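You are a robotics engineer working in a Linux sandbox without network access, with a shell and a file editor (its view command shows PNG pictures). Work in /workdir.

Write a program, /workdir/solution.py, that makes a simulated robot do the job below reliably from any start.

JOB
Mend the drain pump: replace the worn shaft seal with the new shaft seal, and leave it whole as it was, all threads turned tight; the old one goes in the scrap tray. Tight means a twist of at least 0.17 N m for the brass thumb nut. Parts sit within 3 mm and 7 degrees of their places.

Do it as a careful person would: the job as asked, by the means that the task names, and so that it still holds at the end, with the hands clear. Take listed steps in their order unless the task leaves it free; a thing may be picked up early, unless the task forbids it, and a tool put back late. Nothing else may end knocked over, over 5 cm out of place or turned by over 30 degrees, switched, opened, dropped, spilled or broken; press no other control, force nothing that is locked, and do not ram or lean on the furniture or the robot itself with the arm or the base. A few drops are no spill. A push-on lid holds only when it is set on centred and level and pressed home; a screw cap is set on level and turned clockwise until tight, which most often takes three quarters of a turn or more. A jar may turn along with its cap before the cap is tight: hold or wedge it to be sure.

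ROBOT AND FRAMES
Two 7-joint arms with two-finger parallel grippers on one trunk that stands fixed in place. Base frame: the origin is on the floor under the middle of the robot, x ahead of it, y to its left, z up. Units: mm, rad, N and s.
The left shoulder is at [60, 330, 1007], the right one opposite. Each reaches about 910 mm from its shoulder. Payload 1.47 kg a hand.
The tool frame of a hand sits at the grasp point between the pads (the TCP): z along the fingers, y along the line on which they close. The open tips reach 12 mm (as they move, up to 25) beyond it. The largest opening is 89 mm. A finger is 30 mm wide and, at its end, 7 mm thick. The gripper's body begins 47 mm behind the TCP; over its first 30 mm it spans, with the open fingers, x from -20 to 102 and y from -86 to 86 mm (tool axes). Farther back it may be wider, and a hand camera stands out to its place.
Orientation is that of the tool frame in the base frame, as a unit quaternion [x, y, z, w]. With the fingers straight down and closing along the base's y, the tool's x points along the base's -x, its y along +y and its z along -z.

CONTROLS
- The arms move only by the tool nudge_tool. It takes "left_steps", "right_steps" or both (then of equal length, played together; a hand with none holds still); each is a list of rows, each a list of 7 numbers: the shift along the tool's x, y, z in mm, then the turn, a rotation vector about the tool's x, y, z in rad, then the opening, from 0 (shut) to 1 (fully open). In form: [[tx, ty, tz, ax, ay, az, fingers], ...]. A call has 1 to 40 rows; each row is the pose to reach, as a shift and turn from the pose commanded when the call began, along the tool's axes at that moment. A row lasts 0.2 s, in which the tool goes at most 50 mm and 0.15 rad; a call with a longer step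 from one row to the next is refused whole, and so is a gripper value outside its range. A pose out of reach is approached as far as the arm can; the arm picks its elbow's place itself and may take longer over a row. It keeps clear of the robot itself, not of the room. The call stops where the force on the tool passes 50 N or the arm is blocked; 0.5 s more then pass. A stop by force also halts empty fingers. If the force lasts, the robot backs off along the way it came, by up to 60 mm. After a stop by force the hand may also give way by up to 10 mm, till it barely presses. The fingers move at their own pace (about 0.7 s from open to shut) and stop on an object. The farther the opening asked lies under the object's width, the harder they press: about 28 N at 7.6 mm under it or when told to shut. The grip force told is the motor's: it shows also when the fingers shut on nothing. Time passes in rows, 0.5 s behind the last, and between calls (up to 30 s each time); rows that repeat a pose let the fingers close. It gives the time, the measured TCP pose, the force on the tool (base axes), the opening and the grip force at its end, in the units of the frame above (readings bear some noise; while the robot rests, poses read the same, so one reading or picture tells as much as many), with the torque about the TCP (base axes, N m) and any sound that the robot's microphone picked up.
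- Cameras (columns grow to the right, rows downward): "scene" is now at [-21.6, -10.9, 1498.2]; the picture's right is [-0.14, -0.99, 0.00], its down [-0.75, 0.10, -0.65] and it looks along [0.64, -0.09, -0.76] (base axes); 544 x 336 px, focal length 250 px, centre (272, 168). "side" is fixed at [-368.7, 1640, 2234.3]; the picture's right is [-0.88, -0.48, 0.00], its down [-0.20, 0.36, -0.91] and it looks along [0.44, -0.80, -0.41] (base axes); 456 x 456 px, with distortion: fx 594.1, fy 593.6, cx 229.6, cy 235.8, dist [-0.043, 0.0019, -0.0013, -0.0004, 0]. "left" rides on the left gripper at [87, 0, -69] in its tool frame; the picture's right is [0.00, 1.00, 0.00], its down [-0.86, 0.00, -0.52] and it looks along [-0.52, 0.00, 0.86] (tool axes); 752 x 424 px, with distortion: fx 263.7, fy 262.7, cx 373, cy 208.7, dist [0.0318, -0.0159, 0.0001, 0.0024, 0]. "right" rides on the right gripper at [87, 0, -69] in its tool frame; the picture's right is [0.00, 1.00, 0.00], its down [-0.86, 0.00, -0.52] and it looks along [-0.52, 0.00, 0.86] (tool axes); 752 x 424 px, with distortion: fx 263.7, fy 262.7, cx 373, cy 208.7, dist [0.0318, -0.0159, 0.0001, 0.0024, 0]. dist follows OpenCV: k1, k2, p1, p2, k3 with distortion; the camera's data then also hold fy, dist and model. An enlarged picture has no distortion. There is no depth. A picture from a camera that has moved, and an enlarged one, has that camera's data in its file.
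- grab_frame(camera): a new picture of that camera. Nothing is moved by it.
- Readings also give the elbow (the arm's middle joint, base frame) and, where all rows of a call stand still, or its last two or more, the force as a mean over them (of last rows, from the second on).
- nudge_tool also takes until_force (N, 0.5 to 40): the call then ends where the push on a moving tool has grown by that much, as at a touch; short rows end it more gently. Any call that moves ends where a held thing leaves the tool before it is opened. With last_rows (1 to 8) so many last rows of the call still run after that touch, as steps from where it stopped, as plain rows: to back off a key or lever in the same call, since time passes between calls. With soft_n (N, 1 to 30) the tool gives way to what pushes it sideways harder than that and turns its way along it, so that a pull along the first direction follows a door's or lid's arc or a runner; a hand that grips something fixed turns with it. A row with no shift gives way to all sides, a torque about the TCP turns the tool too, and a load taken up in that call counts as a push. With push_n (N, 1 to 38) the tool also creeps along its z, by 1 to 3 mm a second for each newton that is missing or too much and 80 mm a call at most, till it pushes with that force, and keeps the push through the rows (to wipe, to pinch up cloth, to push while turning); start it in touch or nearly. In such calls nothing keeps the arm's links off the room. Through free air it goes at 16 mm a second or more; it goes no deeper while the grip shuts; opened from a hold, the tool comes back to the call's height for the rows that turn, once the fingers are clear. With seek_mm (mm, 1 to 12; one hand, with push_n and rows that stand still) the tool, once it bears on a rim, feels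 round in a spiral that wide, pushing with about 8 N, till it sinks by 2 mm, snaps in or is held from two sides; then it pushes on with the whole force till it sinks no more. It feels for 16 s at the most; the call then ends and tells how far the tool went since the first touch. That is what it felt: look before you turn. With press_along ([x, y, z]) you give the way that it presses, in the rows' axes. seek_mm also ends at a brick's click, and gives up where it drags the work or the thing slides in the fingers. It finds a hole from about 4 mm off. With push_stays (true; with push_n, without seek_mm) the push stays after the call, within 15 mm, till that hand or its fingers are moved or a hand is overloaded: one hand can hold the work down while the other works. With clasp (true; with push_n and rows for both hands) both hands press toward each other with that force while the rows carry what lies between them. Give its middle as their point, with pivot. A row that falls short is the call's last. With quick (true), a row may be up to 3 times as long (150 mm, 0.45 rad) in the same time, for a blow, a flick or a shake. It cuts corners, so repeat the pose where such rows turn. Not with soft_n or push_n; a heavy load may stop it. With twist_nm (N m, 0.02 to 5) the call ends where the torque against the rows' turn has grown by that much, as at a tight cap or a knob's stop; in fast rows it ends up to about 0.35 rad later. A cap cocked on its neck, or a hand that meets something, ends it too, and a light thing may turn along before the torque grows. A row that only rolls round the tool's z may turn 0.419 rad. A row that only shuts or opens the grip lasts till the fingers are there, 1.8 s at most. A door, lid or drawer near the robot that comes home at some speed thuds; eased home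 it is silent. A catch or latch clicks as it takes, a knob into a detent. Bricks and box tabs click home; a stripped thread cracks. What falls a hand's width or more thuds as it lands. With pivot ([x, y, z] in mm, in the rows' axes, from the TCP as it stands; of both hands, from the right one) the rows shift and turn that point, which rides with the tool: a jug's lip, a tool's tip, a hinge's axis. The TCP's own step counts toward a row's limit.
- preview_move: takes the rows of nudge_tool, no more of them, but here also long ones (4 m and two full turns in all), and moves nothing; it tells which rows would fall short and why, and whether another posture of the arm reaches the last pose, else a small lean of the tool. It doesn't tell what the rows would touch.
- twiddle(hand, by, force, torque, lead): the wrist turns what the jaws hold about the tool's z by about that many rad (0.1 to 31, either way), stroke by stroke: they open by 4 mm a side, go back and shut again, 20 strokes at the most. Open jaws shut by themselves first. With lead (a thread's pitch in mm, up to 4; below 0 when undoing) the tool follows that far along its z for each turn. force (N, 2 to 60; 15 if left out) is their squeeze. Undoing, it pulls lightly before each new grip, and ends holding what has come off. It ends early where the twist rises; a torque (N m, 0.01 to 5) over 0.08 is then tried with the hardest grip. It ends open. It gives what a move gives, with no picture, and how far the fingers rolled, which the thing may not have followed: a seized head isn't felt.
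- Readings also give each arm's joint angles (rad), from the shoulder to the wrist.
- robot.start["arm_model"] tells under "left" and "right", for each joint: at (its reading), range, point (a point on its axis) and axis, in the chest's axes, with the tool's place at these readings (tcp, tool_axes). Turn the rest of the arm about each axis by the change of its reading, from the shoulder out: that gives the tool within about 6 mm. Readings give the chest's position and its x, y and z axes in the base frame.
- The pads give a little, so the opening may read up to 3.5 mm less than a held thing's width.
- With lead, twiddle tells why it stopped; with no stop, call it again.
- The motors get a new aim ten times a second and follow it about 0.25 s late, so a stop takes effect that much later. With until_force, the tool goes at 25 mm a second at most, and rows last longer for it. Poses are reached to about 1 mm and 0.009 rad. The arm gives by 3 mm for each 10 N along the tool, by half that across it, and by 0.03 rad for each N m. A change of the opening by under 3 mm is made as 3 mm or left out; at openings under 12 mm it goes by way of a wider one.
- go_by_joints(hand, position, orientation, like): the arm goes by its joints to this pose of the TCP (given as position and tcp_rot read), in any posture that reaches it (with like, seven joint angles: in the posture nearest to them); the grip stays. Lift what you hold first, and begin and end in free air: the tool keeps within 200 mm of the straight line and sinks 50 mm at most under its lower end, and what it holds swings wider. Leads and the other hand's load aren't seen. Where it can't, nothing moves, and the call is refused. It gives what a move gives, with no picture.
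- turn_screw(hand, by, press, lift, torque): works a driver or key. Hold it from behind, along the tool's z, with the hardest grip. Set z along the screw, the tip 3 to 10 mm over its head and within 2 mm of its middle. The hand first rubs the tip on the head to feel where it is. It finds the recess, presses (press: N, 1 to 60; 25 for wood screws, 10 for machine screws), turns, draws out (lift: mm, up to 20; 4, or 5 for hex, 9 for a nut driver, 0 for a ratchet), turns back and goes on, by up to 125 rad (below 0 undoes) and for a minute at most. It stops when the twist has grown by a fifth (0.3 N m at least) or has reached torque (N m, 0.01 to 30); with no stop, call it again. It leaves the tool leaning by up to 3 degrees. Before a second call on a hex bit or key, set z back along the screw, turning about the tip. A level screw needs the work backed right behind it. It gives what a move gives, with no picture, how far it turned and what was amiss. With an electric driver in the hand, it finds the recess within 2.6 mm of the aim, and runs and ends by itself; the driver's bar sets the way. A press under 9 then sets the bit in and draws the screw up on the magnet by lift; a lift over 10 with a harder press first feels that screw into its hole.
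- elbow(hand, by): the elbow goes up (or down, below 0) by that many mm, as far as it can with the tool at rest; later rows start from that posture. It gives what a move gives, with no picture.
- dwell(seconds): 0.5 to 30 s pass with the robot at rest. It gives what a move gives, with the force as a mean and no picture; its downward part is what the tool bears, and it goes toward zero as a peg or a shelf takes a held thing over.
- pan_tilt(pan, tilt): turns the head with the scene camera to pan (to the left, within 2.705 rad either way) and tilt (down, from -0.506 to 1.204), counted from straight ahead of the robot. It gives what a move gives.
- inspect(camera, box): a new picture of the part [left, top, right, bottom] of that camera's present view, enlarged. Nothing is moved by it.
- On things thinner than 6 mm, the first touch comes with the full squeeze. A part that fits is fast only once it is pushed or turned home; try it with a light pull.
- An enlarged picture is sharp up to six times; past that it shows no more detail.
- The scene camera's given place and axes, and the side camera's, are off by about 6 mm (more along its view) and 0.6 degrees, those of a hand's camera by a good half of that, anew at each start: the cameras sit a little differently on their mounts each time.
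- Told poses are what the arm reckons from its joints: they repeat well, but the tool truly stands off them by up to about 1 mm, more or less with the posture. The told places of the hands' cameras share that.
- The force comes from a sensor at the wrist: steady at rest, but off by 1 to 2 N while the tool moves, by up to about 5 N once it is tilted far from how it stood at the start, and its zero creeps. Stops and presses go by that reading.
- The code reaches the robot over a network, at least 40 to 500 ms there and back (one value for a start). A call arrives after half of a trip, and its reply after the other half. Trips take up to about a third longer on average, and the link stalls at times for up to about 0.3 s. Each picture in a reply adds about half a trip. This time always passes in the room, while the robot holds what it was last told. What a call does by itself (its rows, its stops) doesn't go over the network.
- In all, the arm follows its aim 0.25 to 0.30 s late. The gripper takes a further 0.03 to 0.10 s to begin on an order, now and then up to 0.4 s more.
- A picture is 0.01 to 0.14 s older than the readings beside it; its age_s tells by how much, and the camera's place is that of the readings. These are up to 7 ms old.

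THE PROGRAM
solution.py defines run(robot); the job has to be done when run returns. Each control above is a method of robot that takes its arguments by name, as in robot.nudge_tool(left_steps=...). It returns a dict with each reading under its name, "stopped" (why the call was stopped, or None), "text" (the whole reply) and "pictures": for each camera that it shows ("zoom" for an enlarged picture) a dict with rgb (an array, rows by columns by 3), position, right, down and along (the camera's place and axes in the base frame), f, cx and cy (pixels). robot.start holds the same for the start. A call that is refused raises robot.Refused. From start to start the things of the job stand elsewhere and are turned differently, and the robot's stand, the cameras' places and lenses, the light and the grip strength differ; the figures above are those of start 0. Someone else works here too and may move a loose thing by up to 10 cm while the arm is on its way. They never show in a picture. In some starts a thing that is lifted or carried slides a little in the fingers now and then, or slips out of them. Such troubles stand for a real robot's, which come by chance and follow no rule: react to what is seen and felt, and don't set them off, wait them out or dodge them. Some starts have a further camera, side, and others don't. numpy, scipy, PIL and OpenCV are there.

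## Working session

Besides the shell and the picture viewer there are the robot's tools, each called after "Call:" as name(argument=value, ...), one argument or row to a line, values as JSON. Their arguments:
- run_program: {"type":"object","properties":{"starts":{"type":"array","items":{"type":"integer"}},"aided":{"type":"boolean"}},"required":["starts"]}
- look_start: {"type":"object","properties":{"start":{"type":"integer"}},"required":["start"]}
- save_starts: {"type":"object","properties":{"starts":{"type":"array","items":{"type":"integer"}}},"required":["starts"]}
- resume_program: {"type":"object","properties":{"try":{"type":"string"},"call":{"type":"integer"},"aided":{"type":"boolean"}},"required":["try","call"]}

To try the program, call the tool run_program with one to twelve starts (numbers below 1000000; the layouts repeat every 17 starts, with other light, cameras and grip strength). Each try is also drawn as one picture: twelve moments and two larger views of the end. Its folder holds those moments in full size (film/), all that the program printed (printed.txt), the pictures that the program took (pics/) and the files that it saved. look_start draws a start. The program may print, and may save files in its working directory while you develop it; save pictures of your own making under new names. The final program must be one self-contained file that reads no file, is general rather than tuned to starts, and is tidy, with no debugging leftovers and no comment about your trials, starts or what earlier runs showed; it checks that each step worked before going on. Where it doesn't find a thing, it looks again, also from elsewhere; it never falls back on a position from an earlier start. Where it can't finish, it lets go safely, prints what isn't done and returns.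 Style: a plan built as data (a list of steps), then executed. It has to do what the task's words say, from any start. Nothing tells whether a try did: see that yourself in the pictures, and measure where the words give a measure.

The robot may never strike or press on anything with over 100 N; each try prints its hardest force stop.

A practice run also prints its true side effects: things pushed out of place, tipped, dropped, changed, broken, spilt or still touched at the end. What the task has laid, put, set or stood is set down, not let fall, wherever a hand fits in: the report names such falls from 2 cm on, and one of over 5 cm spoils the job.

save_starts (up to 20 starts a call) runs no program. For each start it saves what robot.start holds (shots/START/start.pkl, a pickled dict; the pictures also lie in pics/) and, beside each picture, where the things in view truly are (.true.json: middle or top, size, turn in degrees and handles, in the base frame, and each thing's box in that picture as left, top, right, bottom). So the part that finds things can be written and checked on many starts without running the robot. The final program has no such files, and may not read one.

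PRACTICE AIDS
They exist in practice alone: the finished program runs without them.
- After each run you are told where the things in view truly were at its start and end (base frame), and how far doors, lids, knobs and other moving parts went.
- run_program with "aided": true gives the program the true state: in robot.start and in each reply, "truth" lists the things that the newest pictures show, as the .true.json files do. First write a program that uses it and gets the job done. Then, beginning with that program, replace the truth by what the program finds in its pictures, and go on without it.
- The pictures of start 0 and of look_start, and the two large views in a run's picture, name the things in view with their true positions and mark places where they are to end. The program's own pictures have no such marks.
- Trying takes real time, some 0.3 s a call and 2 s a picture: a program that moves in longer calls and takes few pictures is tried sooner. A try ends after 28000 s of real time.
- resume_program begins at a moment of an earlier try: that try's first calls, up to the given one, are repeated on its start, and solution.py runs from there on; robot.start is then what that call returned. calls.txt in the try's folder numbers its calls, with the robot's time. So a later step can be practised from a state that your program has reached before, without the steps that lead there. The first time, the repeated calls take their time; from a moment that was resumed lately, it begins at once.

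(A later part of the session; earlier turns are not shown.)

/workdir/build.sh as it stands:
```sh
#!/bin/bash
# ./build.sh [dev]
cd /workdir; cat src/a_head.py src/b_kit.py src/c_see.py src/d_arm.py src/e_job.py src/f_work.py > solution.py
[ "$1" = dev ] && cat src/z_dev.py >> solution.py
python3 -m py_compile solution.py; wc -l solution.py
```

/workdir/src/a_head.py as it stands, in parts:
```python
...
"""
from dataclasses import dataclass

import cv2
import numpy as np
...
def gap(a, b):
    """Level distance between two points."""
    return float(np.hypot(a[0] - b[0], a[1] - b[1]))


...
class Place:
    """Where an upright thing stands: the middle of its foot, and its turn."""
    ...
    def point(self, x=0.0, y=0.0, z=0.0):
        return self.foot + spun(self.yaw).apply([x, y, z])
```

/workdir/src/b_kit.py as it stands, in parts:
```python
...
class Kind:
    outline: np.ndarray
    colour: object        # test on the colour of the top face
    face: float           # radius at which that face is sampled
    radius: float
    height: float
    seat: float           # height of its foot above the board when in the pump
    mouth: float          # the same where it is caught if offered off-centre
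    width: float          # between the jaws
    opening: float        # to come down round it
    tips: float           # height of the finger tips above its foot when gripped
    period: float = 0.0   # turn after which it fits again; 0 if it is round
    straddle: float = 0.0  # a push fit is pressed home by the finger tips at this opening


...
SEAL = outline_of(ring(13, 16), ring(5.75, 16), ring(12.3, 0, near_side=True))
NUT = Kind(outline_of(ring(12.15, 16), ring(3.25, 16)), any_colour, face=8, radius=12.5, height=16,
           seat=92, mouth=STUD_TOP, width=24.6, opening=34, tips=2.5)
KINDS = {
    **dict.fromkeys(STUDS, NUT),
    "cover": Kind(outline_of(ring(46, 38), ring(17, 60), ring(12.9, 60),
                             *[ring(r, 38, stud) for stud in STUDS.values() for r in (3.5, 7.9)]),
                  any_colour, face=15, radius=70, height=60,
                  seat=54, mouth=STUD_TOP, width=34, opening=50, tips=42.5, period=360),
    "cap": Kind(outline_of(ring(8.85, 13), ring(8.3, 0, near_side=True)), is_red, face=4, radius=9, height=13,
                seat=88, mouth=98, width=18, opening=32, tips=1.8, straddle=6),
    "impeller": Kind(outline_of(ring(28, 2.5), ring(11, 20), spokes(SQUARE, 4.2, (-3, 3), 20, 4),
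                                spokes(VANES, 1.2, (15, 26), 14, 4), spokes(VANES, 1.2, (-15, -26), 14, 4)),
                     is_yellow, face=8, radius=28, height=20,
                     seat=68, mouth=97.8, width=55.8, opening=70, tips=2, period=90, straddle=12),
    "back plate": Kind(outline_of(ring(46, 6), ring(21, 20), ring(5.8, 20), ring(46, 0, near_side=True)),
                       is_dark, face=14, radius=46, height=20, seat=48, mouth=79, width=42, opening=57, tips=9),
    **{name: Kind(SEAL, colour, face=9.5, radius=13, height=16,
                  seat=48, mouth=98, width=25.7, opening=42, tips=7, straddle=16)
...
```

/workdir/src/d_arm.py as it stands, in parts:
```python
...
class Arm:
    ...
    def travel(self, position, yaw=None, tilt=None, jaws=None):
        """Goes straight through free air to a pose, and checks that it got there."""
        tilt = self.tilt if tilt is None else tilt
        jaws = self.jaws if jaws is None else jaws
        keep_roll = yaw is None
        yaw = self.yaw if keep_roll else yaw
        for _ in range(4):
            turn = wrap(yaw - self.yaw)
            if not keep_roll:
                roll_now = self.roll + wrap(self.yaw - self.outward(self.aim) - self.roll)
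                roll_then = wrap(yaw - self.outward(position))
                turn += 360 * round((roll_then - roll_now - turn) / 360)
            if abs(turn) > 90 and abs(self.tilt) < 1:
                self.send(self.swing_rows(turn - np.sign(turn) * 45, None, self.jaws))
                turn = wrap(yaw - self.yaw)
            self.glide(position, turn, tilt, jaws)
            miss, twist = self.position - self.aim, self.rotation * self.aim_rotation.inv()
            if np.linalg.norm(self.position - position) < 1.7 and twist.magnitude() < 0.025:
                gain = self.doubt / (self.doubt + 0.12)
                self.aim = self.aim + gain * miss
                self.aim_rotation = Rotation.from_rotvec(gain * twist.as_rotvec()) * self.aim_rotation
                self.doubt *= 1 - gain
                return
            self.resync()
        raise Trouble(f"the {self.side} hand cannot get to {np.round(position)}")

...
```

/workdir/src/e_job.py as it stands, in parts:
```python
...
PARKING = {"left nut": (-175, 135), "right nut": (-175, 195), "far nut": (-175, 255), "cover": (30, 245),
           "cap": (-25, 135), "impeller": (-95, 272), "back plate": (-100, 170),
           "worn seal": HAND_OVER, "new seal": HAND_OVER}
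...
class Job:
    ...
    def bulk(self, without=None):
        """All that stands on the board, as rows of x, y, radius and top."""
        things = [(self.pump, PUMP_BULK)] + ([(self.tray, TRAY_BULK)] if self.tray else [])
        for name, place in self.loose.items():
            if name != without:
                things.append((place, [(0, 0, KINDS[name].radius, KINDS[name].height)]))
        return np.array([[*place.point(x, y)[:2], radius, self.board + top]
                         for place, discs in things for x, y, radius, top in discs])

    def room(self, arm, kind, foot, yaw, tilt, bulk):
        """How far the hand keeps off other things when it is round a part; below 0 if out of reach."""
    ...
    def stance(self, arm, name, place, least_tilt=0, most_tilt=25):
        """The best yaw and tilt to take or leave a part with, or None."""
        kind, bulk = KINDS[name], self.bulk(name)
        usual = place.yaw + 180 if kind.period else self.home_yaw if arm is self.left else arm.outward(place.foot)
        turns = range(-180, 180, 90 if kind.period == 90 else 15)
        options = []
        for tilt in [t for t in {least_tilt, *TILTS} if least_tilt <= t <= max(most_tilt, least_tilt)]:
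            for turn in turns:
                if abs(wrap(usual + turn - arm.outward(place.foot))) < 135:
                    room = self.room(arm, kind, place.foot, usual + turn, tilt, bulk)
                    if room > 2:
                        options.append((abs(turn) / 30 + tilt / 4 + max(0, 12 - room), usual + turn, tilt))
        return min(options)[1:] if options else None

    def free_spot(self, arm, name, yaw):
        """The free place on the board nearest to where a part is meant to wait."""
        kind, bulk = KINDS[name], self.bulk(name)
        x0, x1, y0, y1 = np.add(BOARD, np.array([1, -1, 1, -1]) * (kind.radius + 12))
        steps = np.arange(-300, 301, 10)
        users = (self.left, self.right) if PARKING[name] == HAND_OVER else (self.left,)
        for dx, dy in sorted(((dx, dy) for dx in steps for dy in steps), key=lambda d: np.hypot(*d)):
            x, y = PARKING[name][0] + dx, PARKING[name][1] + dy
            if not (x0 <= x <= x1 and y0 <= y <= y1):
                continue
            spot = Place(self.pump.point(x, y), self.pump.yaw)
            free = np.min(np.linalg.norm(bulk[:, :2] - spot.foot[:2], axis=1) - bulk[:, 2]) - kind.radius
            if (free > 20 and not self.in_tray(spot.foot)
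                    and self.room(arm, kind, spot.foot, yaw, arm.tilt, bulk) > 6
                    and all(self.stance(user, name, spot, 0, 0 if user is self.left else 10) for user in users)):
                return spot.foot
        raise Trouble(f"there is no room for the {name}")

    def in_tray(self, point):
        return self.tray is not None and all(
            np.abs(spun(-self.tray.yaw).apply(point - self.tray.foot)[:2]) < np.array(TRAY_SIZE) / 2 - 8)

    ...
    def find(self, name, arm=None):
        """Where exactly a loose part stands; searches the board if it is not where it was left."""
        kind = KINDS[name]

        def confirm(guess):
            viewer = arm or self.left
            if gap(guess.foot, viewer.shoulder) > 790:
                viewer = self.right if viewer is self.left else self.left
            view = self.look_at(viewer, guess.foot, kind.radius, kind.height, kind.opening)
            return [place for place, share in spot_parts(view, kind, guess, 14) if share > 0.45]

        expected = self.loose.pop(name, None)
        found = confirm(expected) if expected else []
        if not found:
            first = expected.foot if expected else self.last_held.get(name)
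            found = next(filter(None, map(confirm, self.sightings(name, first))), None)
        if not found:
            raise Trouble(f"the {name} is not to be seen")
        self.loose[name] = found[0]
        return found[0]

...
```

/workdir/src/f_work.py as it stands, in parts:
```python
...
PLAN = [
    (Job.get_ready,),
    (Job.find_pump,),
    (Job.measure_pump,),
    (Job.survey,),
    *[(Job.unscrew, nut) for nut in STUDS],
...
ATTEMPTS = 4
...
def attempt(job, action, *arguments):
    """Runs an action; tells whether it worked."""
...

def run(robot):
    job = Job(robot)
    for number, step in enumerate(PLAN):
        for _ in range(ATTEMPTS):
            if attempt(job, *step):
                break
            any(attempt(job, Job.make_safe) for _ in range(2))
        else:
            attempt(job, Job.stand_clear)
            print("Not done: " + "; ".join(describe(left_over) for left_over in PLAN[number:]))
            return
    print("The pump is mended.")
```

```bash
cd /workdir && python3 - <<'E'
import re
def sub(f,a,b):
    s=open(f).read(); assert s.count(a)==1,(f,a,s.count(a)); open(f,'w').write(s.replace(a,b))
sub('src/b_kit.py',"""    radius: float
    height: float
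""","""    radius: float
    height: float
    rim: float            # its height outside the part that is gripped
""")
sub('src/b_kit.py',"radius=12.5, height=16,","radius=12.5, height=16, rim=16,")
sub('src/b_kit.py',"radius=70, height=60,","radius=70, height=60, rim=38,")
sub('src/b_kit.py',"""is_red, face=4, radius=9, height=13,
""","""is_red,
                face=4, radius=9, height=13, rim=13,
""")
sub('src/b_kit.py',"radius=28, height=20,","radius=28, height=20, rim=20,")
sub('src/b_kit.py',"""radius=46, height=20, seat=48,""","""radius=46, height=20, rim=6,
                       seat=48,""")
sub('src/b_kit.py',"radius=13, height=16,","radius=13, height=16, rim=16,")
sub('src/e_job.py',"""                things.append((place, [(0, 0, KINDS[name].radius, KINDS[name].height)]))""",
"""                kind = KINDS[name]
                things.append((place, [(0, 0, kind.radius, kind.rim), (0, 0, kind.width / 2, kind.height)]))""")
sub('src/e_job.py',"""        for dx, dy in sorted(((dx, dy) for dx in steps for dy in steps), key=lambda d: np.hypot(*d)):
            x, y = PARKING[name][0] + dx, PARKING[name][1] + dy
            if not (x0 <= x <= x1 and y0 <= y <= y1):
                continue
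            spot = Place(self.pump.point(x, y), self.pump.yaw)
            free = np.min(np.linalg.norm(bulk[:, :2] - spot.foot[:2], axis=1) - bulk[:, 2]) - kind.radius
            if (free > 20 and not self.in_tray(spot.foot)
                    and self.room(arm, kind, spot.foot, yaw, arm.tilt, bulk) > 6
                    and all(self.stance(user, name, spot, 0, 0 if user is self.left else 10) for user in users)):
                return spot.foot
""","""        options = []
        for x, y in np.add(PARKING[name], list(product(steps, steps))):
            if x0 <= x <= x1 and y0 <= y <= y1:
                foot = self.pump.point(x, y)
                free = np.min(np.linalg.norm(bulk[:, :2] - foot[:2], axis=1) - bulk[:, 2]) - kind.radius
                if free > 7:
                    options.append((gap((x, y), PARKING[name]) + 8 * max(0, 20 - free), foot))
        for _, foot in sorted(options, key=lambda option: option[0]):
            if (not self.in_tray(foot) and self.room(arm, kind, foot, yaw, arm.tilt, bulk) > 6
                    and all(self.stance(user, name, Place(foot, self.pump.yaw), 0, 0 if user is self.left else 10)
                            for user in users)):
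                return foot
""")
sub('src/a_head.py',"from dataclasses import dataclass\n","from dataclasses import dataclass\nfrom itertools import product\n")
sub('src/d_arm.py',"jaws = self.jaws if jaws is None else jaws","jaws = self.jaws if jaws is None or self.load else jaws")
sub('src/f_work.py',"""def run(robot):
    job = Job(robot)
    for number, step in enumerate(PLAN):
        for _ in range(ATTEMPTS):
            if attempt(job, *step):
                break
            any(attempt(job, Job.make_safe) for _ in range(2))
        else:
""","""def carry_out(job, step):
    """Tries a step a few times, with empty hands each time; tells whether it was done."""
    for _ in range(ATTEMPTS):
        if attempt(job, *step):
            return True
        if not any(attempt(job, Job.make_safe) for _ in range(3)):
            break
    return False


def run(robot):
    job = Job(robot)
    for number, step in enumerate(PLAN):
        if not carry_out(job, step):
""")
E
./build.sh dev; for s in $(seq 0 16); do timeout 300 python3 tmp/mock.py $s 2>&1 | tail -8 | cut -c1-250; done
```

```text
1336 solution.py
make safe: there is no room for the back plate
make safe: there is no room for the back plate
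DROP back plate 205.42595975186055
take off back plate: the back plate slipped out of the fingers
take off back plate: the back plate could not be gripped
take off back plate: the back plate could not be gripped
Not done: take off back plate; take off worn seal; scrap worn seal; put on new seal; put on back plate; put on impeller; put on cap; put on cover; screw on left nut; screw on right nut; screw on far nut; tighten left nut; tighten right nut; tighten f
0 sim 629 s nudges 312 calls 357 cpu 1 off: {'left nut': [-152.0, 85.0, -92.0], 'right nut': [-152.0, 245.0, -92.0], 'far nut': [-230.0, 255.0, -92.0], 'cover': [30.0, 245.0, -54.0], 'cap': [-45.0, 135.0, -88.0], 'impeller': [-95.0, 272.0, -68.0], 'b
make safe: there is no room for the back plate
make safe: there is no room for the back plate
DROP back plate 205.4139339456034
take off back plate: the back plate slipped out of the fingers
take off back plate: the back plate could not be gripped
take off back plate: the back plate could not be gripped
Not done: take off back plate; take off worn seal; scrap worn seal; put on new seal; put on back plate; put on impeller; put on cap; put on cover; screw on left nut; screw on right nut; screw on far nut; tighten left nut; tighten right nut; tighten f
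1 sim 636 s nudges 325 calls 370 cpu 1 off: {'left nut': [-152.0, 85.0, -92.0], 'right nut': [-152.0, 245.0, -92.0], 'far nut': [-230.0, 255.0, -92.0], 'cover': [30.0, 245.0, -54.0], 'cap': [-45.0, 135.0, -88.0], 'impeller': [-95.0, 272.0, -68.0], 'b
Traceback (most recent call last):
  File "/workdir/tmp/mock.py", line 14, in <module>
    T=Place(np.array([*th['scrap tray']['centre'][:2],740.]),th['scrap tray']['yaw'])
                       ~~^^^^^^^^^^^^^^
KeyError: 'scrap tray'
make safe: there is no room for the back plate
make safe: there is no room for the back plate
DROP back plate 205.42274409240122
take off back plate: the back plate slipped out of the fingers
take off back plate: the back plate could not be gripped
take off back plate: the back plate could not be gripped
Not done: take off back plate; take off worn seal; scrap worn seal; put on new seal; put on back plate; put on impeller; put on cap; put on cover; screw on left nut; screw on right nut; screw on far nut; tighten left nut; tighten right nut; tighten f
3 sim 588 s nudges 281 calls 326 cpu 1 off: {'left nut': [-152.0, 85.0, -92.0], 'right nut': [-152.0, 245.0, -92.0], 'far nut': [-230.0, 255.0, -92.0], 'cover': [30.0, 245.0, -54.0], 'cap': [-45.0, 135.0, -88.0], 'impeller': [-95.0, 272.0, -68.0], 'b
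The pump is mended.
4 sim 1258 s nudges 646 calls 738 cpu 1 off: {} worn-tray [-0.  0.  4.]
The pump is mended.
5 sim 1259 s nudges 647 calls 740 cpu 1 off: {} worn-tray [-0. -0.  4.]
make safe: there is no room for the back plate
make safe: there is no room for the back plate
DROP back plate 205.42353829825265
take off back plate: the back plate slipped out of the fingers
take off back plate: the back plate could not be gripped
take off back plate: the back plate could not be gripped
Not done: take off back plate; take off worn seal; scrap worn seal; put on new seal; put on back plate; put on impeller; put on cap; put on cover; screw on left nut; screw on right nut; screw on far nut; tighten left nut; tighten right nut; tighten f
6 sim 593 s nudges 282 calls 328 cpu 1 off: {'left nut': [-152.0, 85.0, -92.0], 'right nut': [-152.0, 245.0, -92.0], 'far nut': [-230.0, 255.0, -92.0], 'cover': [30.0, 245.0, -54.0], 'cap': [-45.0, 135.0, -88.0], 'impeller': [-95.0, 272.0, -68.0], 'b
The pump is mended.
7 sim 1350 s nudges 732 calls 824 cpu 2 off: {} worn-tray [0. 0. 4.]
make safe: there is no room for the back plate
make safe: there is no room for the back plate
DROP back plate 205.43409915138727
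take off back plate: the back plate slipped out of the fingers
take off back plate: the back plate could not be gripped
take off back plate: the back plate could not be gripped
Not done: take off back plate; take off worn seal; scrap worn seal; put on new seal; put on back plate; put on impeller; put on cap; put on cover; screw on left nut; screw on right nut; screw on far nut; tighten left nut; tighten right nut; tighten f
8 sim 589 s nudges 281 calls 326 cpu 1 off: {'left nut': [-152.0, 85.0, -92.0], 'right nut': [-152.0, 245.0, -92.0], 'far nut': [-230.0, 255.0, -92.0], 'cover': [30.0, 245.0, -54.0], 'cap': [-45.0, 135.0, -88.0], 'impeller': [-95.0, 272.0, -68.0], 'b
make safe: there is no room for the back plate
make safe: there is no room for the back plate
DROP back plate 203.8973934487924
take off back plate: the back plate slipped out of the fingers
take off back plate: the back plate could not be gripped
take off back plate: the back plate could not be gripped
Not done: take off back plate; take off worn seal; scrap worn seal; put on new seal; put on back plate; put on impeller; put on cap; put on cover; screw on left nut; screw on right nut; screw on far nut; tighten left nut; tighten right nut; tighten f
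9 sim 655 s nudges 336 calls 381 cpu 1 off: {'left nut': [-152.0, 85.0, -92.0], 'right nut': [-152.0, 245.0, -92.0], 'far nut': [-230.0, 255.0, -92.0], 'cover': [30.0, 245.0, -54.0], 'cap': [-35.0, 135.0, -88.0], 'impeller': [-95.0, 272.0, -68.0], 'b
The pump is mended.
10 sim 1262 s nudges 648 calls 740 cpu 1 off: {} worn-tray [0. 0. 4.]
The pump is mended.
11 sim 1255 s nudges 646 calls 738 cpu 1 off: {} worn-tray [ 0. -0.  4.]
The pump is mended.
12 sim 1365 s nudges 721 calls 815 cpu 2 off: {} worn-tray [-0.  0.  4.]
make safe: there is no room for the back plate
make safe: there is no room for the back plate
DROP back plate 205.4137786322308
take off back plate: the back plate slipped out of the fingers
take off back plate: the back plate could not be gripped
take off back plate: the back plate could not be gripped
Not done: take off back plate; take off worn seal; scrap worn seal; put on new seal; put on back plate; put on impeller; put on cap; put on cover; screw on left nut; screw on right nut; screw on far nut; tighten left nut; tighten right nut; tighten f
13 sim 636 s nudges 325 calls 370 cpu 1 off: {'left nut': [-152.0, 85.0, -92.0], 'right nut': [-152.0, 245.0, -92.0], 'far nut': [-230.0, 255.0, -92.0], 'cover': [30.0, 245.0, -54.0], 'cap': [-45.0, 135.0, -88.0], 'impeller': [-95.0, 272.0, -68.0], '
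The pump is mended.
14 sim 1262 s nudges 649 calls 742 cpu 2 off: {} worn-tray [-0. -0.  4.]
The pump is mended.
15 sim 1426 s nudges 772 calls 866 cpu 2 off: {} worn-tray [ 0. -0.  4.]
The pump is mended.
16 sim 1258 s nudges 646 calls 738 cpu 2 off: {} worn-tray [0. 0. 4.]  File "<stdin>", line 56
    ""","""def carry_out(job, step):
        ^^^^^^^^^^^^^^^^^^^^^^^^^^^^
SyntaxError: invalid syntax. Perhaps you forgot a comma?
```

```bash
cd /workdir && cat > tmp/ed.py <<'E'
def sub(f,a,b):
    f='/workdir/src/'+f
    s=open(f).read(); assert s.count(a)==1,(f,a,s.count(a)); open(f,'w').write(s.replace(a,b))
E
cat > tmp/p1.py <<'E'
from ed import sub
sub('b_kit.py','''    radius: float
    height: float
''','''    radius: float
    height: float
    rim: float            # its height outside the part that is gripped
''')
sub('b_kit.py',"radius=12.5, height=16,","radius=12.5, height=16, rim=16,")
sub('b_kit.py',"radius=70, height=60,","radius=70, height=60, rim=38,")
sub('b_kit.py','''is_red, face=4, radius=9, height=13,
''','''is_red,
                face=4, radius=9, height=13, rim=13,
''')
sub('b_kit.py',"radius=28, height=20,","radius=28, height=20, rim=20,")
sub('b_kit.py','''radius=46, height=20, seat=48,''','''radius=46, height=20, rim=6,
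                       seat=48,''')
sub('b_kit.py',"radius=13, height=16,","radius=13, height=16, rim=16,")
sub('e_job.py','''                things.append((place, [(0, 0, KINDS[name].radius, KINDS[name].height)]))''',
'''                kind = KINDS[name]
                things.append((place, [(0, 0, kind.radius, kind.rim), (0, 0, kind.width / 2, kind.height)]))''')
sub('e_job.py','''        for dx, dy in sorted(((dx, dy) for dx in steps for dy in steps), key=lambda d: np.hypot(*d)):
            x, y = PARKING[name][0] + dx, PARKING[name][1] + dy
            if not (x0 <= x <= x1 and y0 <= y <= y1):
                continue
            spot = Place(self.pump.point(x, y), self.pump.yaw)
            free = np.min(np.linalg.norm(bulk[:, :2] - spot.foot[:2], axis=1) - bulk[:, 2]) - kind.radius
            if (free > 20 and not self.in_tray(spot.foot)
                    and self.room(arm, kind, spot.foot, yaw, arm.tilt, bulk) > 6
                    and all(self.stance(user, name, spot, 0, 0 if user is self.left else 10) for user in users)):
                return spot.foot
''','''        options = []
        for x, y in np.add(PARKING[name], list(product(steps, steps))):
            if x0 <= x <= x1 and y0 <= y <= y1:
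                foot = self.pump.point(x, y)
                free = np.min(np.linalg.norm(bulk[:, :2] - foot[:2], axis=1) - bulk[:, 2]) - kind.radius
                if free > 7:
                    options.append((gap((x, y), PARKING[name]) + 8 * max(0, 20 - free), foot))
        for _, foot in sorted(options, key=lambda option: option[0]):
            if (not self.in_tray(foot) and self.room(arm, kind, foot, yaw, arm.tilt, bulk) > 6
                    and all(self.stance(user, name, Place(foot, self.pump.yaw), 0, 0 if user is self.left else 10)
                            for user in users)):
                return foot
''')
sub('a_head.py',"from dataclasses import dataclass\n","from dataclasses import dataclass\nfrom itertools import product\n")
sub('d_arm.py',"jaws = self.jaws if jaws is None else jaws","jaws = self.jaws if jaws is None or self.load else jaws")
sub('f_work.py','''def run(robot):
    job = Job(robot)
    for number, step in enumerate(PLAN):
        for _ in range(ATTEMPTS):
            if attempt(job, *step):
                break
            any(attempt(job, Job.make_safe) for _ in range(2))
        else:
''','''def carry_out(job, step):
    """Tries a step a few times, with empty hands each time; tells whether it was done."""
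    for _ in range(ATTEMPTS):
        if attempt(job, *step):
            return True
        if not any(attempt(job, Job.make_safe) for _ in range(3)):
            break
    return False


def run(robot):
    job = Job(robot)
    for number, step in enumerate(PLAN):
        if not carry_out(job, step):
''')
E
python3 tmp/p1.py && sed -i "s/^P=Place/if 'scrap tray' not in th: th['scrap tray']={'centre':[710,-265],'yaw':0}\nP=Place/" tmp/mock.py && ./build.sh dev && for s in $(seq 0 16); do timeout 300 python3 tmp/mock.py $s 2>&1 | tail -8 | cut -c1-200; done
```

```text
1349 solution.py
The pump is mended.
0 sim 1371 s nudges 722 calls 816 cpu 2 off: {} worn-tray [-0.  0.  4.]
The pump is mended.
1 sim 1350 s nudges 732 calls 824 cpu 2 off: {} worn-tray [ 0. -0.  4.]
The pump is mended.
2 sim 1462 s nudges 807 calls 901 cpu 2 off: {} worn-tray [0. 0. 4.]
The pump is mended.
3 sim 1255 s nudges 646 calls 738 cpu 2 off: {} worn-tray [ 0. -0.  4.]
The pump is mended.
4 sim 1258 s nudges 646 calls 738 cpu 2 off: {} worn-tray [-0.  0.  4.]
The pump is mended.
5 sim 1258 s nudges 647 calls 740 cpu 2 off: {} worn-tray [-0. -0.  4.]
The pump is mended.
6 sim 1294 s nudges 664 calls 759 cpu 2 off: {} worn-tray [0. 0. 4.]
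The pump is mended.
7 sim 1349 s nudges 732 calls 824 cpu 2 off: {} worn-tray [0. 0. 4.]
The pump is mended.
8 sim 1256 s nudges 646 calls 738 cpu 2 off: {} worn-tray [-0. -0.  4.]
The pump is mended.
9 sim 1391 s nudges 755 calls 847 cpu 2 off: {} worn-tray [0. 0. 4.]
The pump is mended.
10 sim 1262 s nudges 648 calls 740 cpu 2 off: {} worn-tray [0. 0. 4.]
The pump is mended.
11 sim 1255 s nudges 646 calls 738 cpu 2 off: {} worn-tray [ 0. -0.  4.]
The pump is mended.
12 sim 1364 s nudges 721 calls 815 cpu 2 off: {} worn-tray [-0.  0.  4.]
The pump is mended.
13 sim 1386 s nudges 749 calls 843 cpu 2 off: {} worn-tray [ 0. -0.  4.]
The pump is mended.
14 sim 1261 s nudges 649 calls 742 cpu 2 off: {} worn-tray [-0. -0.  4.]
The pump is mended.
15 sim 1425 s nudges 772 calls 866 cpu 2 off: {} worn-tray [ 0. -0.  4.]
The pump is mended.
16 sim 1258 s nudges 646 calls 738 cpu 2 off: {} worn-tray [0. 0. 4.]
```

```bash
cd /workdir && for k in 1 2 3 4 5 6 7 8 9 10 11; do timeout 300 python3 tmp/mock.py 0 $k 2>&1 | tail -8 | cut -c1-160 | tr '\n' '|'; echo; done; ./build.sh dev
```

```text
SLIP worn seal|scrap worn seal: the worn seal slipped out of the fingers|The pump is mended.|0 sim 1391 s nudges 732 calls 831 cpu 2 off: {} worn-tray [0. 0. 4.]|
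SLIP new seal|put on new seal: the new seal slipped out of the fingers|The pump is mended.|0 sim 1410 s nudges 735 calls 836 cpu 2 off: {} worn-tray [-0.  0.  4.]|
SLIP new seal|put on new seal: the new seal slipped out of the fingers|The pump is mended.|0 sim 1394 s nudges 732 calls 833 cpu 2 off: {} worn-tray [-0.  0.  4.]|
SLIP back plate|put on back plate: the back plate slipped out of the fingers|The pump is mended.|0 sim 1391 s nudges 732 calls 833 cpu 2 off: {} worn-tray [-0.  0.  4.]|
SLIP impeller|put on impeller: the impeller slipped out of the fingers|The pump is mended.|0 sim 1393 s nudges 732 calls 833 cpu 2 off: {} worn-tray [-0.  0.  4.]|
SLIP cap|put on cap: the cap slipped out of the fingers|The pump is mended.|0 sim 1393 s nudges 732 calls 833 cpu 2 off: {} worn-tray [-0.  0.  4.]|
SLIP cover|put on cover: the cover slipped out of the fingers|The pump is mended.|0 sim 1392 s nudges 732 calls 833 cpu 2 off: {} worn-tray [-0.  0.  4.]|
SLIP left nut|screw on left nut: the left nut slipped out of the fingers|The pump is mended.|0 sim 1392 s nudges 732 calls 833 cpu 2 off: {} worn-tray [-0.  0.  4.]|
SLIP right nut|screw on right nut: the right nut slipped out of the fingers|The pump is mended.|0 sim 1393 s nudges 732 calls 833 cpu 2 off: {} worn-tray [-0.  0.  4.]|
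SLIP far nut|screw on far nut: the far nut slipped out of the fingers|The pump is mended.|0 sim 1393 s nudges 732 calls 833 cpu 2 off: {} worn-tray [-0.  0.  4.]|
The pump is mended.|0 sim 1371 s nudges 722 calls 816 cpu 2 off: {} worn-tray [-0.  0.  4.]|
1349 solution.py
```

Call:
run_program(
  starts=[0,1,2,3,4,5,6,7,8,9,10,11],
  aided=true,
)

```text
start 0: the program ran to its end; ended at 1452 s after 929 calls; force stops 0; side effects: none; picture: runs/017_start0/film.png
truly, at the start (base frame, mm): new shaft seal middle [709.0, -82.0, 748.0], turned -113.0 degrees; back plate middle [665.0, 30.0, 798.0], turned -90.0 degrees; pump cover middle [661.0, 30.0, 824.0], turned -90.0 degrees; brass thumb nut middle [720.0, 30.0, 840.0], turned -90.0 degrees; brass thumb nut middle [642.0, 80.0, 840.0], turned -90.0 degrees; brass thumb nut middle [642.0, -20.0, 840.0], turned -90.0 degrees; scrap tray top [519.0, -139.0, 744.0], turned -40.0 degrees; scrap tray middle [519.0, -139.0, 752.0], turned -40.0 degrees; pump kit board middle [620.0, 30.0, 735.0], turned -90.0 degrees; pump motor middle [665.0, 30.0, 792.0], turned -90.0 degrees
truly, at the end (base frame, mm): back plate middle [664.0, 32.0, 798.0], turned -90.0 degrees; impeller middle [663.0, 32.0, 818.0], turned -90.0 degrees; pump cover middle [659.0, 32.0, 824.0], turned -90.0 degrees; impeller cap middle [663.0, 32.0, 835.0], turned -107.0 degrees; brass thumb nut middle [718.0, 32.0, 840.0], turned -85.0 degrees; brass thumb nut middle [640.0, 81.0, 840.0], turned -9.0 degrees; brass thumb nut middle [640.0, -18.0, 840.0], turned -5.0 degrees; worn shaft seal middle [518.0, -140.0, 752.0], turned -43.0 degrees; scrap tray top [519.0, -139.0, 744.0], turned -40.0 degrees; scrap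 tray middle [519.0, -139.0, 752.0], turned -40.0 degrees
take off cap: the cap does not come off
The pump is mended.

start 1: the program ran to its end; ended at 1488 s after 900 calls; force stops 0; side effects: none; picture: runs/017_start1/film.png
truly, at the start (base frame, mm): new shaft seal middle [612.0, 18.0, 748.0], turned 170.0 degrees; back plate middle [715.0, 130.0, 798.0], turned -90.0 degrees; pump cover middle [711.0, 130.0, 824.0], turned -90.0 degrees; brass thumb nut middle [770.0, 130.0, 840.0], turned -90.0 degrees; brass thumb nut middle [692.0, 180.0, 840.0], turned -90.0 degrees; brass thumb nut middle [692.0, 80.0, 840.0], turned -90.0 degrees; scrap tray top [760.0, -115.0, 744.0], turned -90.0 degrees; scrap tray middle [760.0, -115.0, 752.0], turned -90.0 degrees
truly, at the end (base frame, mm): new shaft seal middle [718.0, 132.0, 796.0], turned -160.0 degrees; back plate middle [718.0, 132.0, 798.0], turned -91.0 degrees; impeller middle [718.0, 132.0, 818.0], turned -91.0 degrees; pump cover middle [714.0, 132.0, 824.0], turned -91.0 degrees; impeller cap middle [718.0, 132.0, 836.0], turned -105.0 degrees; brass thumb nut middle [773.0, 131.0, 840.0], turned -10.0 degrees; brass thumb nut middle [695.0, 182.0, 840.0], turned -24.0 degrees; brass thumb nut middle [694.0, 82.0, 840.0], turned 11.0 degrees; worn shaft seal middle [759.0, -113.0, 752.0], turned -118.0 degrees; scrap tray top [761.0, -114.0, 744.0], turned -90.0 degrees
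The pump is mended.

start 2: the program ran to its end; ended at 866 s after 564 calls; force stops 0; side effects: pump seal on the floor; picture: runs/017_start2/film.png
truly, at the start (base frame, mm): new shaft seal middle [577.0, -270.0, 748.0], turned -101.0 degrees; back plate middle [665.0, -20.0, 798.0], turned -90.0 degrees; pump cover middle [660.0, -20.0, 824.0], turned -90.0 degrees; brass thumb nut middle [720.0, -20.0, 840.0], turned -90.0 degrees; brass thumb nut middle [642.0, 30.0, 840.0], turned -90.0 degrees; brass thumb nut middle [642.0, -70.0, 840.0], turned -90.0 degrees; scrap tray top [710.0, -265.0, 744.0], turned -90.0 degrees; pump kit board middle [620.0, -20.0, 735.0], turned -90.0 degrees; pump motor middle [665.0, -20.0, 792.0], turned -90.0 degrees
truly, at the end (base frame, mm): back plate middle [564.0, 149.0, 750.0], turned -90.0 degrees; impeller middle [569.0, 252.0, 750.0], turned -90.0 degrees; pump cover middle [690.0, 226.0, 770.0], turned -90.0 degrees; impeller cap middle [640.0, 116.0, 746.0], turned -90.0 degrees; brass thumb nut middle [490.0, 235.0, 748.0], turned -17.0 degrees; brass thumb nut middle [491.0, 114.0, 748.0], turned -120.0 degrees; brass thumb nut middle [491.0, 175.0, 748.0], turned -112.0 degrees; worn shaft seal middle [713.0, -265.0, 752.0], turned -114.0 degrees; scrap tray top [711.0, -265.0, 744.0], turned -90.0 degrees; scrap tray middle [711.0, -265.0, 752.0], turned -90.0 degrees
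put on new seal: the new seal slipped out of the fingers
put on new seal: the new seal is not to be seen
put on new seal: the new seal is not to be seen
put on new seal: the new seal is not to be seen
Not done: put on new seal; put on back plate; put on impeller; put on cap; put on cover; screw on left nut; screw on right nut; screw on far nut; tighten left nut; tighten right nut; tighten far nut; finish

start 3: the program ran to its end; ended at 1310 s after 794 calls; force stops 0; side effects: none; picture: runs/017_start3/film.png
truly, at the start (base frame, mm): new shaft seal middle [471.0, 67.0, 748.0], turned 169.0 degrees; back plate middle [615.0, 180.0, 798.0], turned -90.0 degrees; pump cover middle [611.0, 180.0, 824.0], turned -90.0 degrees; brass thumb nut middle [670.0, 180.0, 840.0], turned -90.0 degrees; brass thumb nut middle [592.0, 230.0, 840.0], turned -90.0 degrees; brass thumb nut middle [592.0, 130.0, 840.0], turned -90.0 degrees; scrap tray top [597.0, -23.0, 744.0], turned 10.0 degrees; scrap tray middle [597.0, -23.0, 752.0], turned 10.0 degrees; pump motor middle [615.0, 180.0, 792.0], turned -90.0 degrees; pump kit board middle [570.0, 180.0, 735.0], turned -90.0 degrees
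truly, at the end (base frame, mm): back plate middle [615.0, 180.0, 798.0], turned -91.0 degrees; impeller middle [615.0, 181.0, 818.0], turned -91.0 degrees; pump cover middle [610.0, 180.0, 824.0], turned -90.0 degrees; impeller cap middle [615.0, 181.0, 835.0], turned -91.0 degrees; brass thumb nut middle [670.0, 181.0, 840.0], turned -4.0 degrees; brass thumb nut middle [592.0, 230.0, 840.0], turned -17.0 degrees; brass thumb nut middle [592.0, 131.0, 840.0], turned -5.0 degrees; worn shaft seal middle [597.0, -18.0, 752.0], turned -149.0 degrees; scrap tray top [598.0, -24.0, 744.0], turned 10.0 degrees; pump motor middle [615.0, 181.0, 792.0], turned -90.0 degrees; pump kit board middle [571.0, 180.0, 735.0], turned -90.0 degrees
The pump is mended.

start 4: the program ran to its end; ended at 1373 s after 770 calls; force stops 0; side effects: none; picture: runs/017_start4/film.png
truly, at the start (base frame, mm): new shaft seal middle [456.0, -100.0, 748.0], turned -143.0 degrees; back plate middle [615.0, 130.0, 798.0], turned -90.0 degrees; pump cover middle [611.0, 130.0, 824.0], turned -90.0 degrees; brass thumb nut middle [670.0, 130.0, 840.0], turned -90.0 degrees; brass thumb nut middle [592.0, 180.0, 840.0], turned -90.0 degrees; brass thumb nut middle [592.0, 80.0, 840.0], turned -90.0 degrees; scrap tray top [591.0, -61.0, 744.0], turned 125.0 degrees; scrap tray middle [591.0, -61.0, 752.0], turned 125.0 degrees; pump motor middle [615.0, 130.0, 792.0], turned -90.0 degrees; pump kit board middle [570.0, 130.0, 735.0], turned -90.0 degrees
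truly, at the end (base frame, mm): new shaft seal middle [616.0, 130.0, 796.0], turned -143.0 degrees; back plate middle [616.0, 130.0, 798.0], turned -90.0 degrees; impeller middle [616.0, 130.0, 818.0], turned -90.0 degrees; pump cover middle [611.0, 130.0, 824.0], turned -90.0 degrees; impeller cap middle [616.0, 130.0, 835.0], turned -105.0 degrees; brass thumb nut middle [671.0, 130.0, 840.0], turned 10.0 degrees; brass thumb nut middle [593.0, 180.0, 840.0], turned -23.0 degrees; brass thumb nut middle [593.0, 80.0, 840.0], turned 13.0 degrees; worn shaft seal middle [587.0, -64.0, 752.0], turned -44.0 degrees; scrap tray top [592.0, -61.0, 744.0], turned 125.0 degrees; pump motor middle [616.0, 130.0, 792.0], turned -90.0 degrees; pump kit board middle [571.0, 130.0, 735.0], turned -90.0 degrees
The pump is mended.

start 5: the program ran to its end; ended at 1334 s after 815 calls; force stops 0; side effects: none; picture: runs/017_start5/film.png
truly, at the start (base frame, mm): new shaft seal middle [475.0, -71.0, 748.0], turned -133.0 degrees; back plate middle [665.0, 130.0, 798.0], turned -90.0 degrees; pump cover middle [661.0, 130.0, 824.0], turned -90.0 degrees; brass thumb nut middle [720.0, 130.0, 840.0], turned -90.0 degrees; brass thumb nut middle [642.0, 180.0, 840.0], turned -90.0 degrees; brass thumb nut middle [642.0, 80.0, 840.0], turned -90.0 degrees; scrap tray top [646.0, -65.0, 744.0], turned -74.0 degrees; pump kit board middle [620.0, 130.0, 735.0], turned -90.0 degrees; pump motor middle [665.0, 130.0, 792.0], turned -90.0 degrees; scrap tray middle [646.0, -65.0, 752.0], turned -74.0 degrees
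truly, at the end (base frame, mm): back plate middle [666.0, 132.0, 798.0], turned -90.0 degrees; impeller middle [665.0, 131.0, 818.0], turned -90.0 degrees; pump cover middle [661.0, 132.0, 824.0], turned -90.0 degrees; impeller cap middle [665.0, 131.0, 835.0], turned -105.0 degrees; brass thumb nut middle [720.0, 131.0, 840.0], turned 8.0 degrees; brass thumb nut middle [642.0, 181.0, 840.0], turned -14.0 degrees; brass thumb nut middle [642.0, 82.0, 840.0], turned 6.0 degrees; worn shaft seal middle [649.0, -66.0, 752.0], turned -117.0 degrees; scrap tray top [647.0, -65.0, 744.0], turned -74.0 degrees; pump kit board middle [621.0, 130.0, 735.0], turned -90.0 degrees; pump motor middle [665.0, 131.0, 792.0], turned -90.0 degrees
take off impeller: the impeller does not come off
The pump is mended.

start 6: the program ran to its end; ended at 1496 s after 802 calls; force stops 0; side effects: none; picture: runs/017_start6/film.png
truly, at the start (base frame, mm): new shaft seal middle [430.0, -271.0, 748.0], turned -57.0 degrees; back plate middle [615.0, -20.0, 798.0], turned -90.0 degrees; pump cover middle [610.0, -20.0, 824.0], turned -90.0 degrees; brass thumb nut middle [670.0, -20.0, 840.0], turned -90.0 degrees; brass thumb nut middle [592.0, 30.0, 840.0], turned -90.0 degrees; brass thumb nut middle [592.0, -70.0, 840.0], turned -90.0 degrees; scrap tray top [555.0, -178.0, 744.0], turned -90.0 degrees; scrap tray middle [555.0, -178.0, 752.0], turned -90.0 degrees; pump kit board middle [570.0, -20.0, 735.0], turned -90.0 degrees; pump motor middle [615.0, -20.0, 792.0], turned -90.0 degrees
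truly, at the end (base frame, mm): back plate middle [617.0, -17.0, 798.0], turned -90.0 degrees; impeller middle [616.0, -18.0, 818.0], turned -90.0 degrees; pump cover middle [612.0, -18.0, 824.0], turned -90.0 degrees; impeller cap middle [616.0, -18.0, 835.0], turned -105.0 degrees; brass thumb nut middle [671.0, -18.0, 840.0], turned 5.0 degrees; brass thumb nut middle [593.0, 32.0, 840.0], turned -11.0 degrees; brass thumb nut middle [593.0, -68.0, 840.0], turned 5.0 degrees; worn shaft seal middle [559.0, -178.0, 752.0], turned -109.0 degrees; scrap tray top [556.0, -177.0, 744.0], turned -90.0 degrees; scrap tray middle [556.0, -177.0, 752.0], turned -90.0 degrees
The pump is mended.

start 7: the program ran to its end; ended at 1535 s after 923 calls; force stops 0; side effects: none; picture: runs/017_start7/film.png
truly, at the start (base frame, mm): new shaft seal middle [546.0, -116.0, 748.0], turned -10.0 degrees; back plate middle [715.0, 130.0, 798.0], turned -90.0 degrees; pump cover middle [711.0, 130.0, 824.0], turned -90.0 degrees; brass thumb nut middle [770.0, 130.0, 840.0], turned -90.0 degrees; brass thumb nut middle [692.0, 180.0, 840.0], turned -90.0 degrees; brass thumb nut middle [692.0, 80.0, 840.0], turned -90.0 degrees; scrap tray top [667.0, -80.0, 744.0], turned -103.0 degrees; scrap tray middle [667.0, -80.0, 752.0], turned -103.0 degrees
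truly, at the end (base frame, mm): back plate middle [718.0, 130.0, 798.0], turned -90.0 degrees; impeller middle [717.0, 130.0, 818.0], turned -90.0 degrees; pump cover middle [713.0, 130.0, 824.0], turned -90.0 degrees; impeller cap middle [717.0, 130.0, 835.0], turned -104.0 degrees; brass thumb nut middle [772.0, 130.0, 840.0], turned -7.0 degrees; brass thumb nut middle [694.0, 180.0, 840.0], turned -24.0 degrees; brass thumb nut middle [694.0, 80.0, 840.0], turned 11.0 degrees; worn shaft seal middle [663.0, -78.0, 752.0], turned -142.0 degrees; scrap tray top [668.0, -80.0, 744.0], turned -103.0 degrees
put on back plate: the back plate slipped out of the fingers
The pump is mended.

start 8: the program ran to its end; ended at 541 s after 310 calls; force stops 0; side effects: none; picture: runs/017_start8/film.png
truly, at the start (base frame, mm): new shaft seal middle [557.0, -3.0, 748.0], turned 0.0 degrees; back plate middle [665.0, 130.0, 798.0], turned -90.0 degrees; pump cover middle [661.0, 130.0, 824.0], turned -90.0 degrees; brass thumb nut middle [720.0, 130.0, 840.0], turned -90.0 degrees; brass thumb nut middle [642.0, 180.0, 840.0], turned -90.0 degrees; brass thumb nut middle [642.0, 80.0, 840.0], turned -90.0 degrees; scrap tray top [605.0, -106.0, 744.0], turned -166.0 degrees; scrap tray middle [605.0, -106.0, 752.0], turned -166.0 degrees; pump kit board middle [620.0, 130.0, 735.0], turned -90.0 degrees; pump motor middle [665.0, 130.0, 792.0], turned -90.0 degrees
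truly, at the end (base frame, mm): new shaft seal middle [557.0, -3.0, 748.0], turned 0.0 degrees; back plate middle [665.0, 130.0, 798.0], turned -90.0 degrees; impeller middle [665.0, 130.0, 818.0], turned -90.0 degrees; pump cover middle [630.0, 194.0, 812.0], turned -58.0 degrees; impeller cap middle [665.0, 130.0, 835.0], turned -91.0 degrees; brass thumb nut middle [491.0, 386.0, 748.0], turned -135.0 degrees; brass thumb nut middle [491.0, 265.0, 748.0], turned -140.0 degrees; brass thumb nut middle [490.0, 326.0, 748.0], turned -130.0 degrees; scrap tray top [605.0, -106.0, 744.0], turned -166.0 degrees; pump kit board middle [620.0, 130.0, 735.0], turned -90.0 degrees; scrap tray middle [605.0, -106.0, 752.0], turned -166.0 degrees; pump motor middle [665.0, 130.0, 792.0], turned -90.0 degrees
unscrew far nut: the far nut slipped out of the fingers
take off cover: the cover slipped out of the fingers
take off cover: the cover could not be gripped
take off cover: the cover could not be gripped
take off cover: the cover could not be gripped
Not done: take off cover; take off cap; take off impeller; take off back plate; take off worn seal; scrap worn seal; put on new seal; put on back plate; put on impeller; put on cap; put on cover; screw on left nut; screw on right nut; screw on far nut; tighten left nut; tighten right nut; tighten far nut; finish

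start 9: the program ran to its end; ended at 673 s after 414 calls; force stops 0; side effects: none; picture: runs/017_start9/film.png
truly, at the start (base frame, mm): new shaft seal middle [571.0, 19.0, 748.0], turned 105.0 degrees; back plate middle [715.0, 80.0, 798.0], turned -90.0 degrees; pump cover middle [711.0, 80.0, 824.0], turned -90.0 degrees; brass thumb nut middle [770.0, 80.0, 840.0], turned -90.0 degrees; brass thumb nut middle [692.0, 130.0, 840.0], turned -90.0 degrees; brass thumb nut middle [692.0, 30.0, 840.0], turned -90.0 degrees; scrap tray top [710.0, -113.0, 744.0], turned 63.0 degrees; scrap tray middle [710.0, -113.0, 752.0], turned 63.0 degrees; pump kit board middle [670.0, 80.0, 735.0], turned -90.0 degrees
truly, at the end (base frame, mm): new shaft seal middle [571.0, 19.0, 748.0], turned 105.0 degrees; back plate middle [613.0, 250.0, 750.0], turned -90.0 degrees; impeller middle [617.0, 352.0, 750.0], turned -90.0 degrees; pump cover middle [739.0, 326.0, 770.0], turned -90.0 degrees; impeller cap middle [689.0, 215.0, 746.0], turned -89.0 degrees; brass thumb nut middle [539.0, 337.0, 748.0], turned -19.0 degrees; brass thumb nut middle [541.0, 215.0, 748.0], turned -137.0 degrees; brass thumb nut middle [539.0, 275.0, 748.0], turned -119.0 degrees; worn shaft seal middle [525.0, 89.0, 748.0], turned -90.0 degrees; scrap tray top [710.0, -113.0, 744.0], turned 63.0 degrees
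scrap worn seal: the right hand cannot get to [523.  88. 888.]
scrap worn seal: the right hand cannot get to [523.  88. 888.]
scrap worn seal: the right hand cannot get to [523.  88. 888.]
scrap worn seal: the right hand cannot get to [523.  88. 888.]
Not done: scrap worn seal; put on new seal; put on back plate; put on impeller; put on cap; put on cover; screw on left nut; screw on right nut; screw on far nut; tighten left nut; tighten right nut; tighten far nut; finish

start 10: the program ran to its end; ended at 1439 s after 777 calls; force stops 0; side effects: none; picture: runs/017_start10/film.png
truly, at the start (base frame, mm): new shaft seal middle [538.0, 88.0, 748.0], turned 118.0 degrees; back plate middle [665.0, 130.0, 798.0], turned -90.0 degrees; pump cover middle [661.0, 130.0, 824.0], turned -90.0 degrees; brass thumb nut middle [720.0, 130.0, 840.0], turned -90.0 degrees; brass thumb nut middle [642.0, 180.0, 840.0], turned -90.0 degrees; brass thumb nut middle [642.0, 80.0, 840.0], turned -90.0 degrees; scrap tray top [509.0, -137.0, 744.0], turned -65.0 degrees; scrap tray middle [509.0, -137.0, 752.0], turned -65.0 degrees; pump kit board middle [620.0, 130.0, 735.0], turned -90.0 degrees; pump motor middle [665.0, 130.0, 792.0], turned -90.0 degrees
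truly, at the end (base frame, mm): back plate middle [665.0, 132.0, 798.0], turned -91.0 degrees; impeller middle [665.0, 131.0, 818.0], turned -90.0 degrees; pump cover middle [661.0, 131.0, 824.0], turned -90.0 degrees; impeller cap middle [665.0, 131.0, 835.0], turned -105.0 degrees; brass thumb nut middle [720.0, 131.0, 840.0], turned 10.0 degrees; brass thumb nut middle [642.0, 181.0, 840.0], turned -5.0 degrees; brass thumb nut middle [642.0, 81.0, 840.0], turned 13.0 degrees; worn shaft seal middle [503.0, -138.0, 752.0], turned -61.0 degrees; scrap tray top [510.0, -137.0, 744.0], turned -65.0 degrees; scrap tray middle [510.0, -137.0, 752.0], turned -65.0 degrees; pump kit board middle [620.0, 130.0, 735.0], turned -90.0 degrees; pump motor middle [665.0, 131.0, 792.0], turned -90.0 degrees
The pump is mended.

start 11: the program ran to its end; ended at 1396 s after 811 calls; force stops 0; side effects: none; picture: runs/017_start11/film.png
truly, at the start (base frame, mm): new shaft seal middle [606.0, 23.0, 748.0], turned 91.0 degrees; back plate middle [665.0, 180.0, 798.0], turned -90.0 degrees; pump cover middle [661.0, 180.0, 824.0], turned -90.0 degrees; brass thumb nut middle [720.0, 180.0, 840.0], turned -90.0 degrees; brass thumb nut middle [642.0, 230.0, 840.0], turned -90.0 degrees; brass thumb nut middle [642.0, 130.0, 840.0], turned -90.0 degrees; scrap tray top [710.0, -65.0, 744.0], turned -90.0 degrees; scrap tray middle [710.0, -65.0, 752.0], turned -90.0 degrees; pump kit board middle [620.0, 180.0, 735.0], turned -90.0 degrees; pump motor middle [665.0, 180.0, 792.0], turned -90.0 degrees
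truly, at the end (base frame, mm): back plate middle [668.0, 180.0, 798.0], turned -90.0 degrees; impeller middle [667.0, 180.0, 818.0], turned -90.0 degrees; pump cover middle [662.0, 180.0, 824.0], turned -90.0 degrees; impeller cap middle [667.0, 180.0, 835.0], turned -106.0 degrees; brass thumb nut middle [722.0, 180.0, 840.0], turned 4.0 degrees; brass thumb nut middle [644.0, 229.0, 840.0], turned -2.0 degrees; brass thumb nut middle [644.0, 130.0, 840.0], turned -4.0 degrees; worn shaft seal middle [713.0, -67.0, 752.0], turned -132.0 degrees; scrap tray top [711.0, -65.0, 744.0], turned -90.0 degrees; pump kit board middle [621.0, 180.0, 735.0], turned -90.0 degrees; pump motor middle [667.0, 180.0, 792.0], turned -90.0 degrees
The pump is mended.
```

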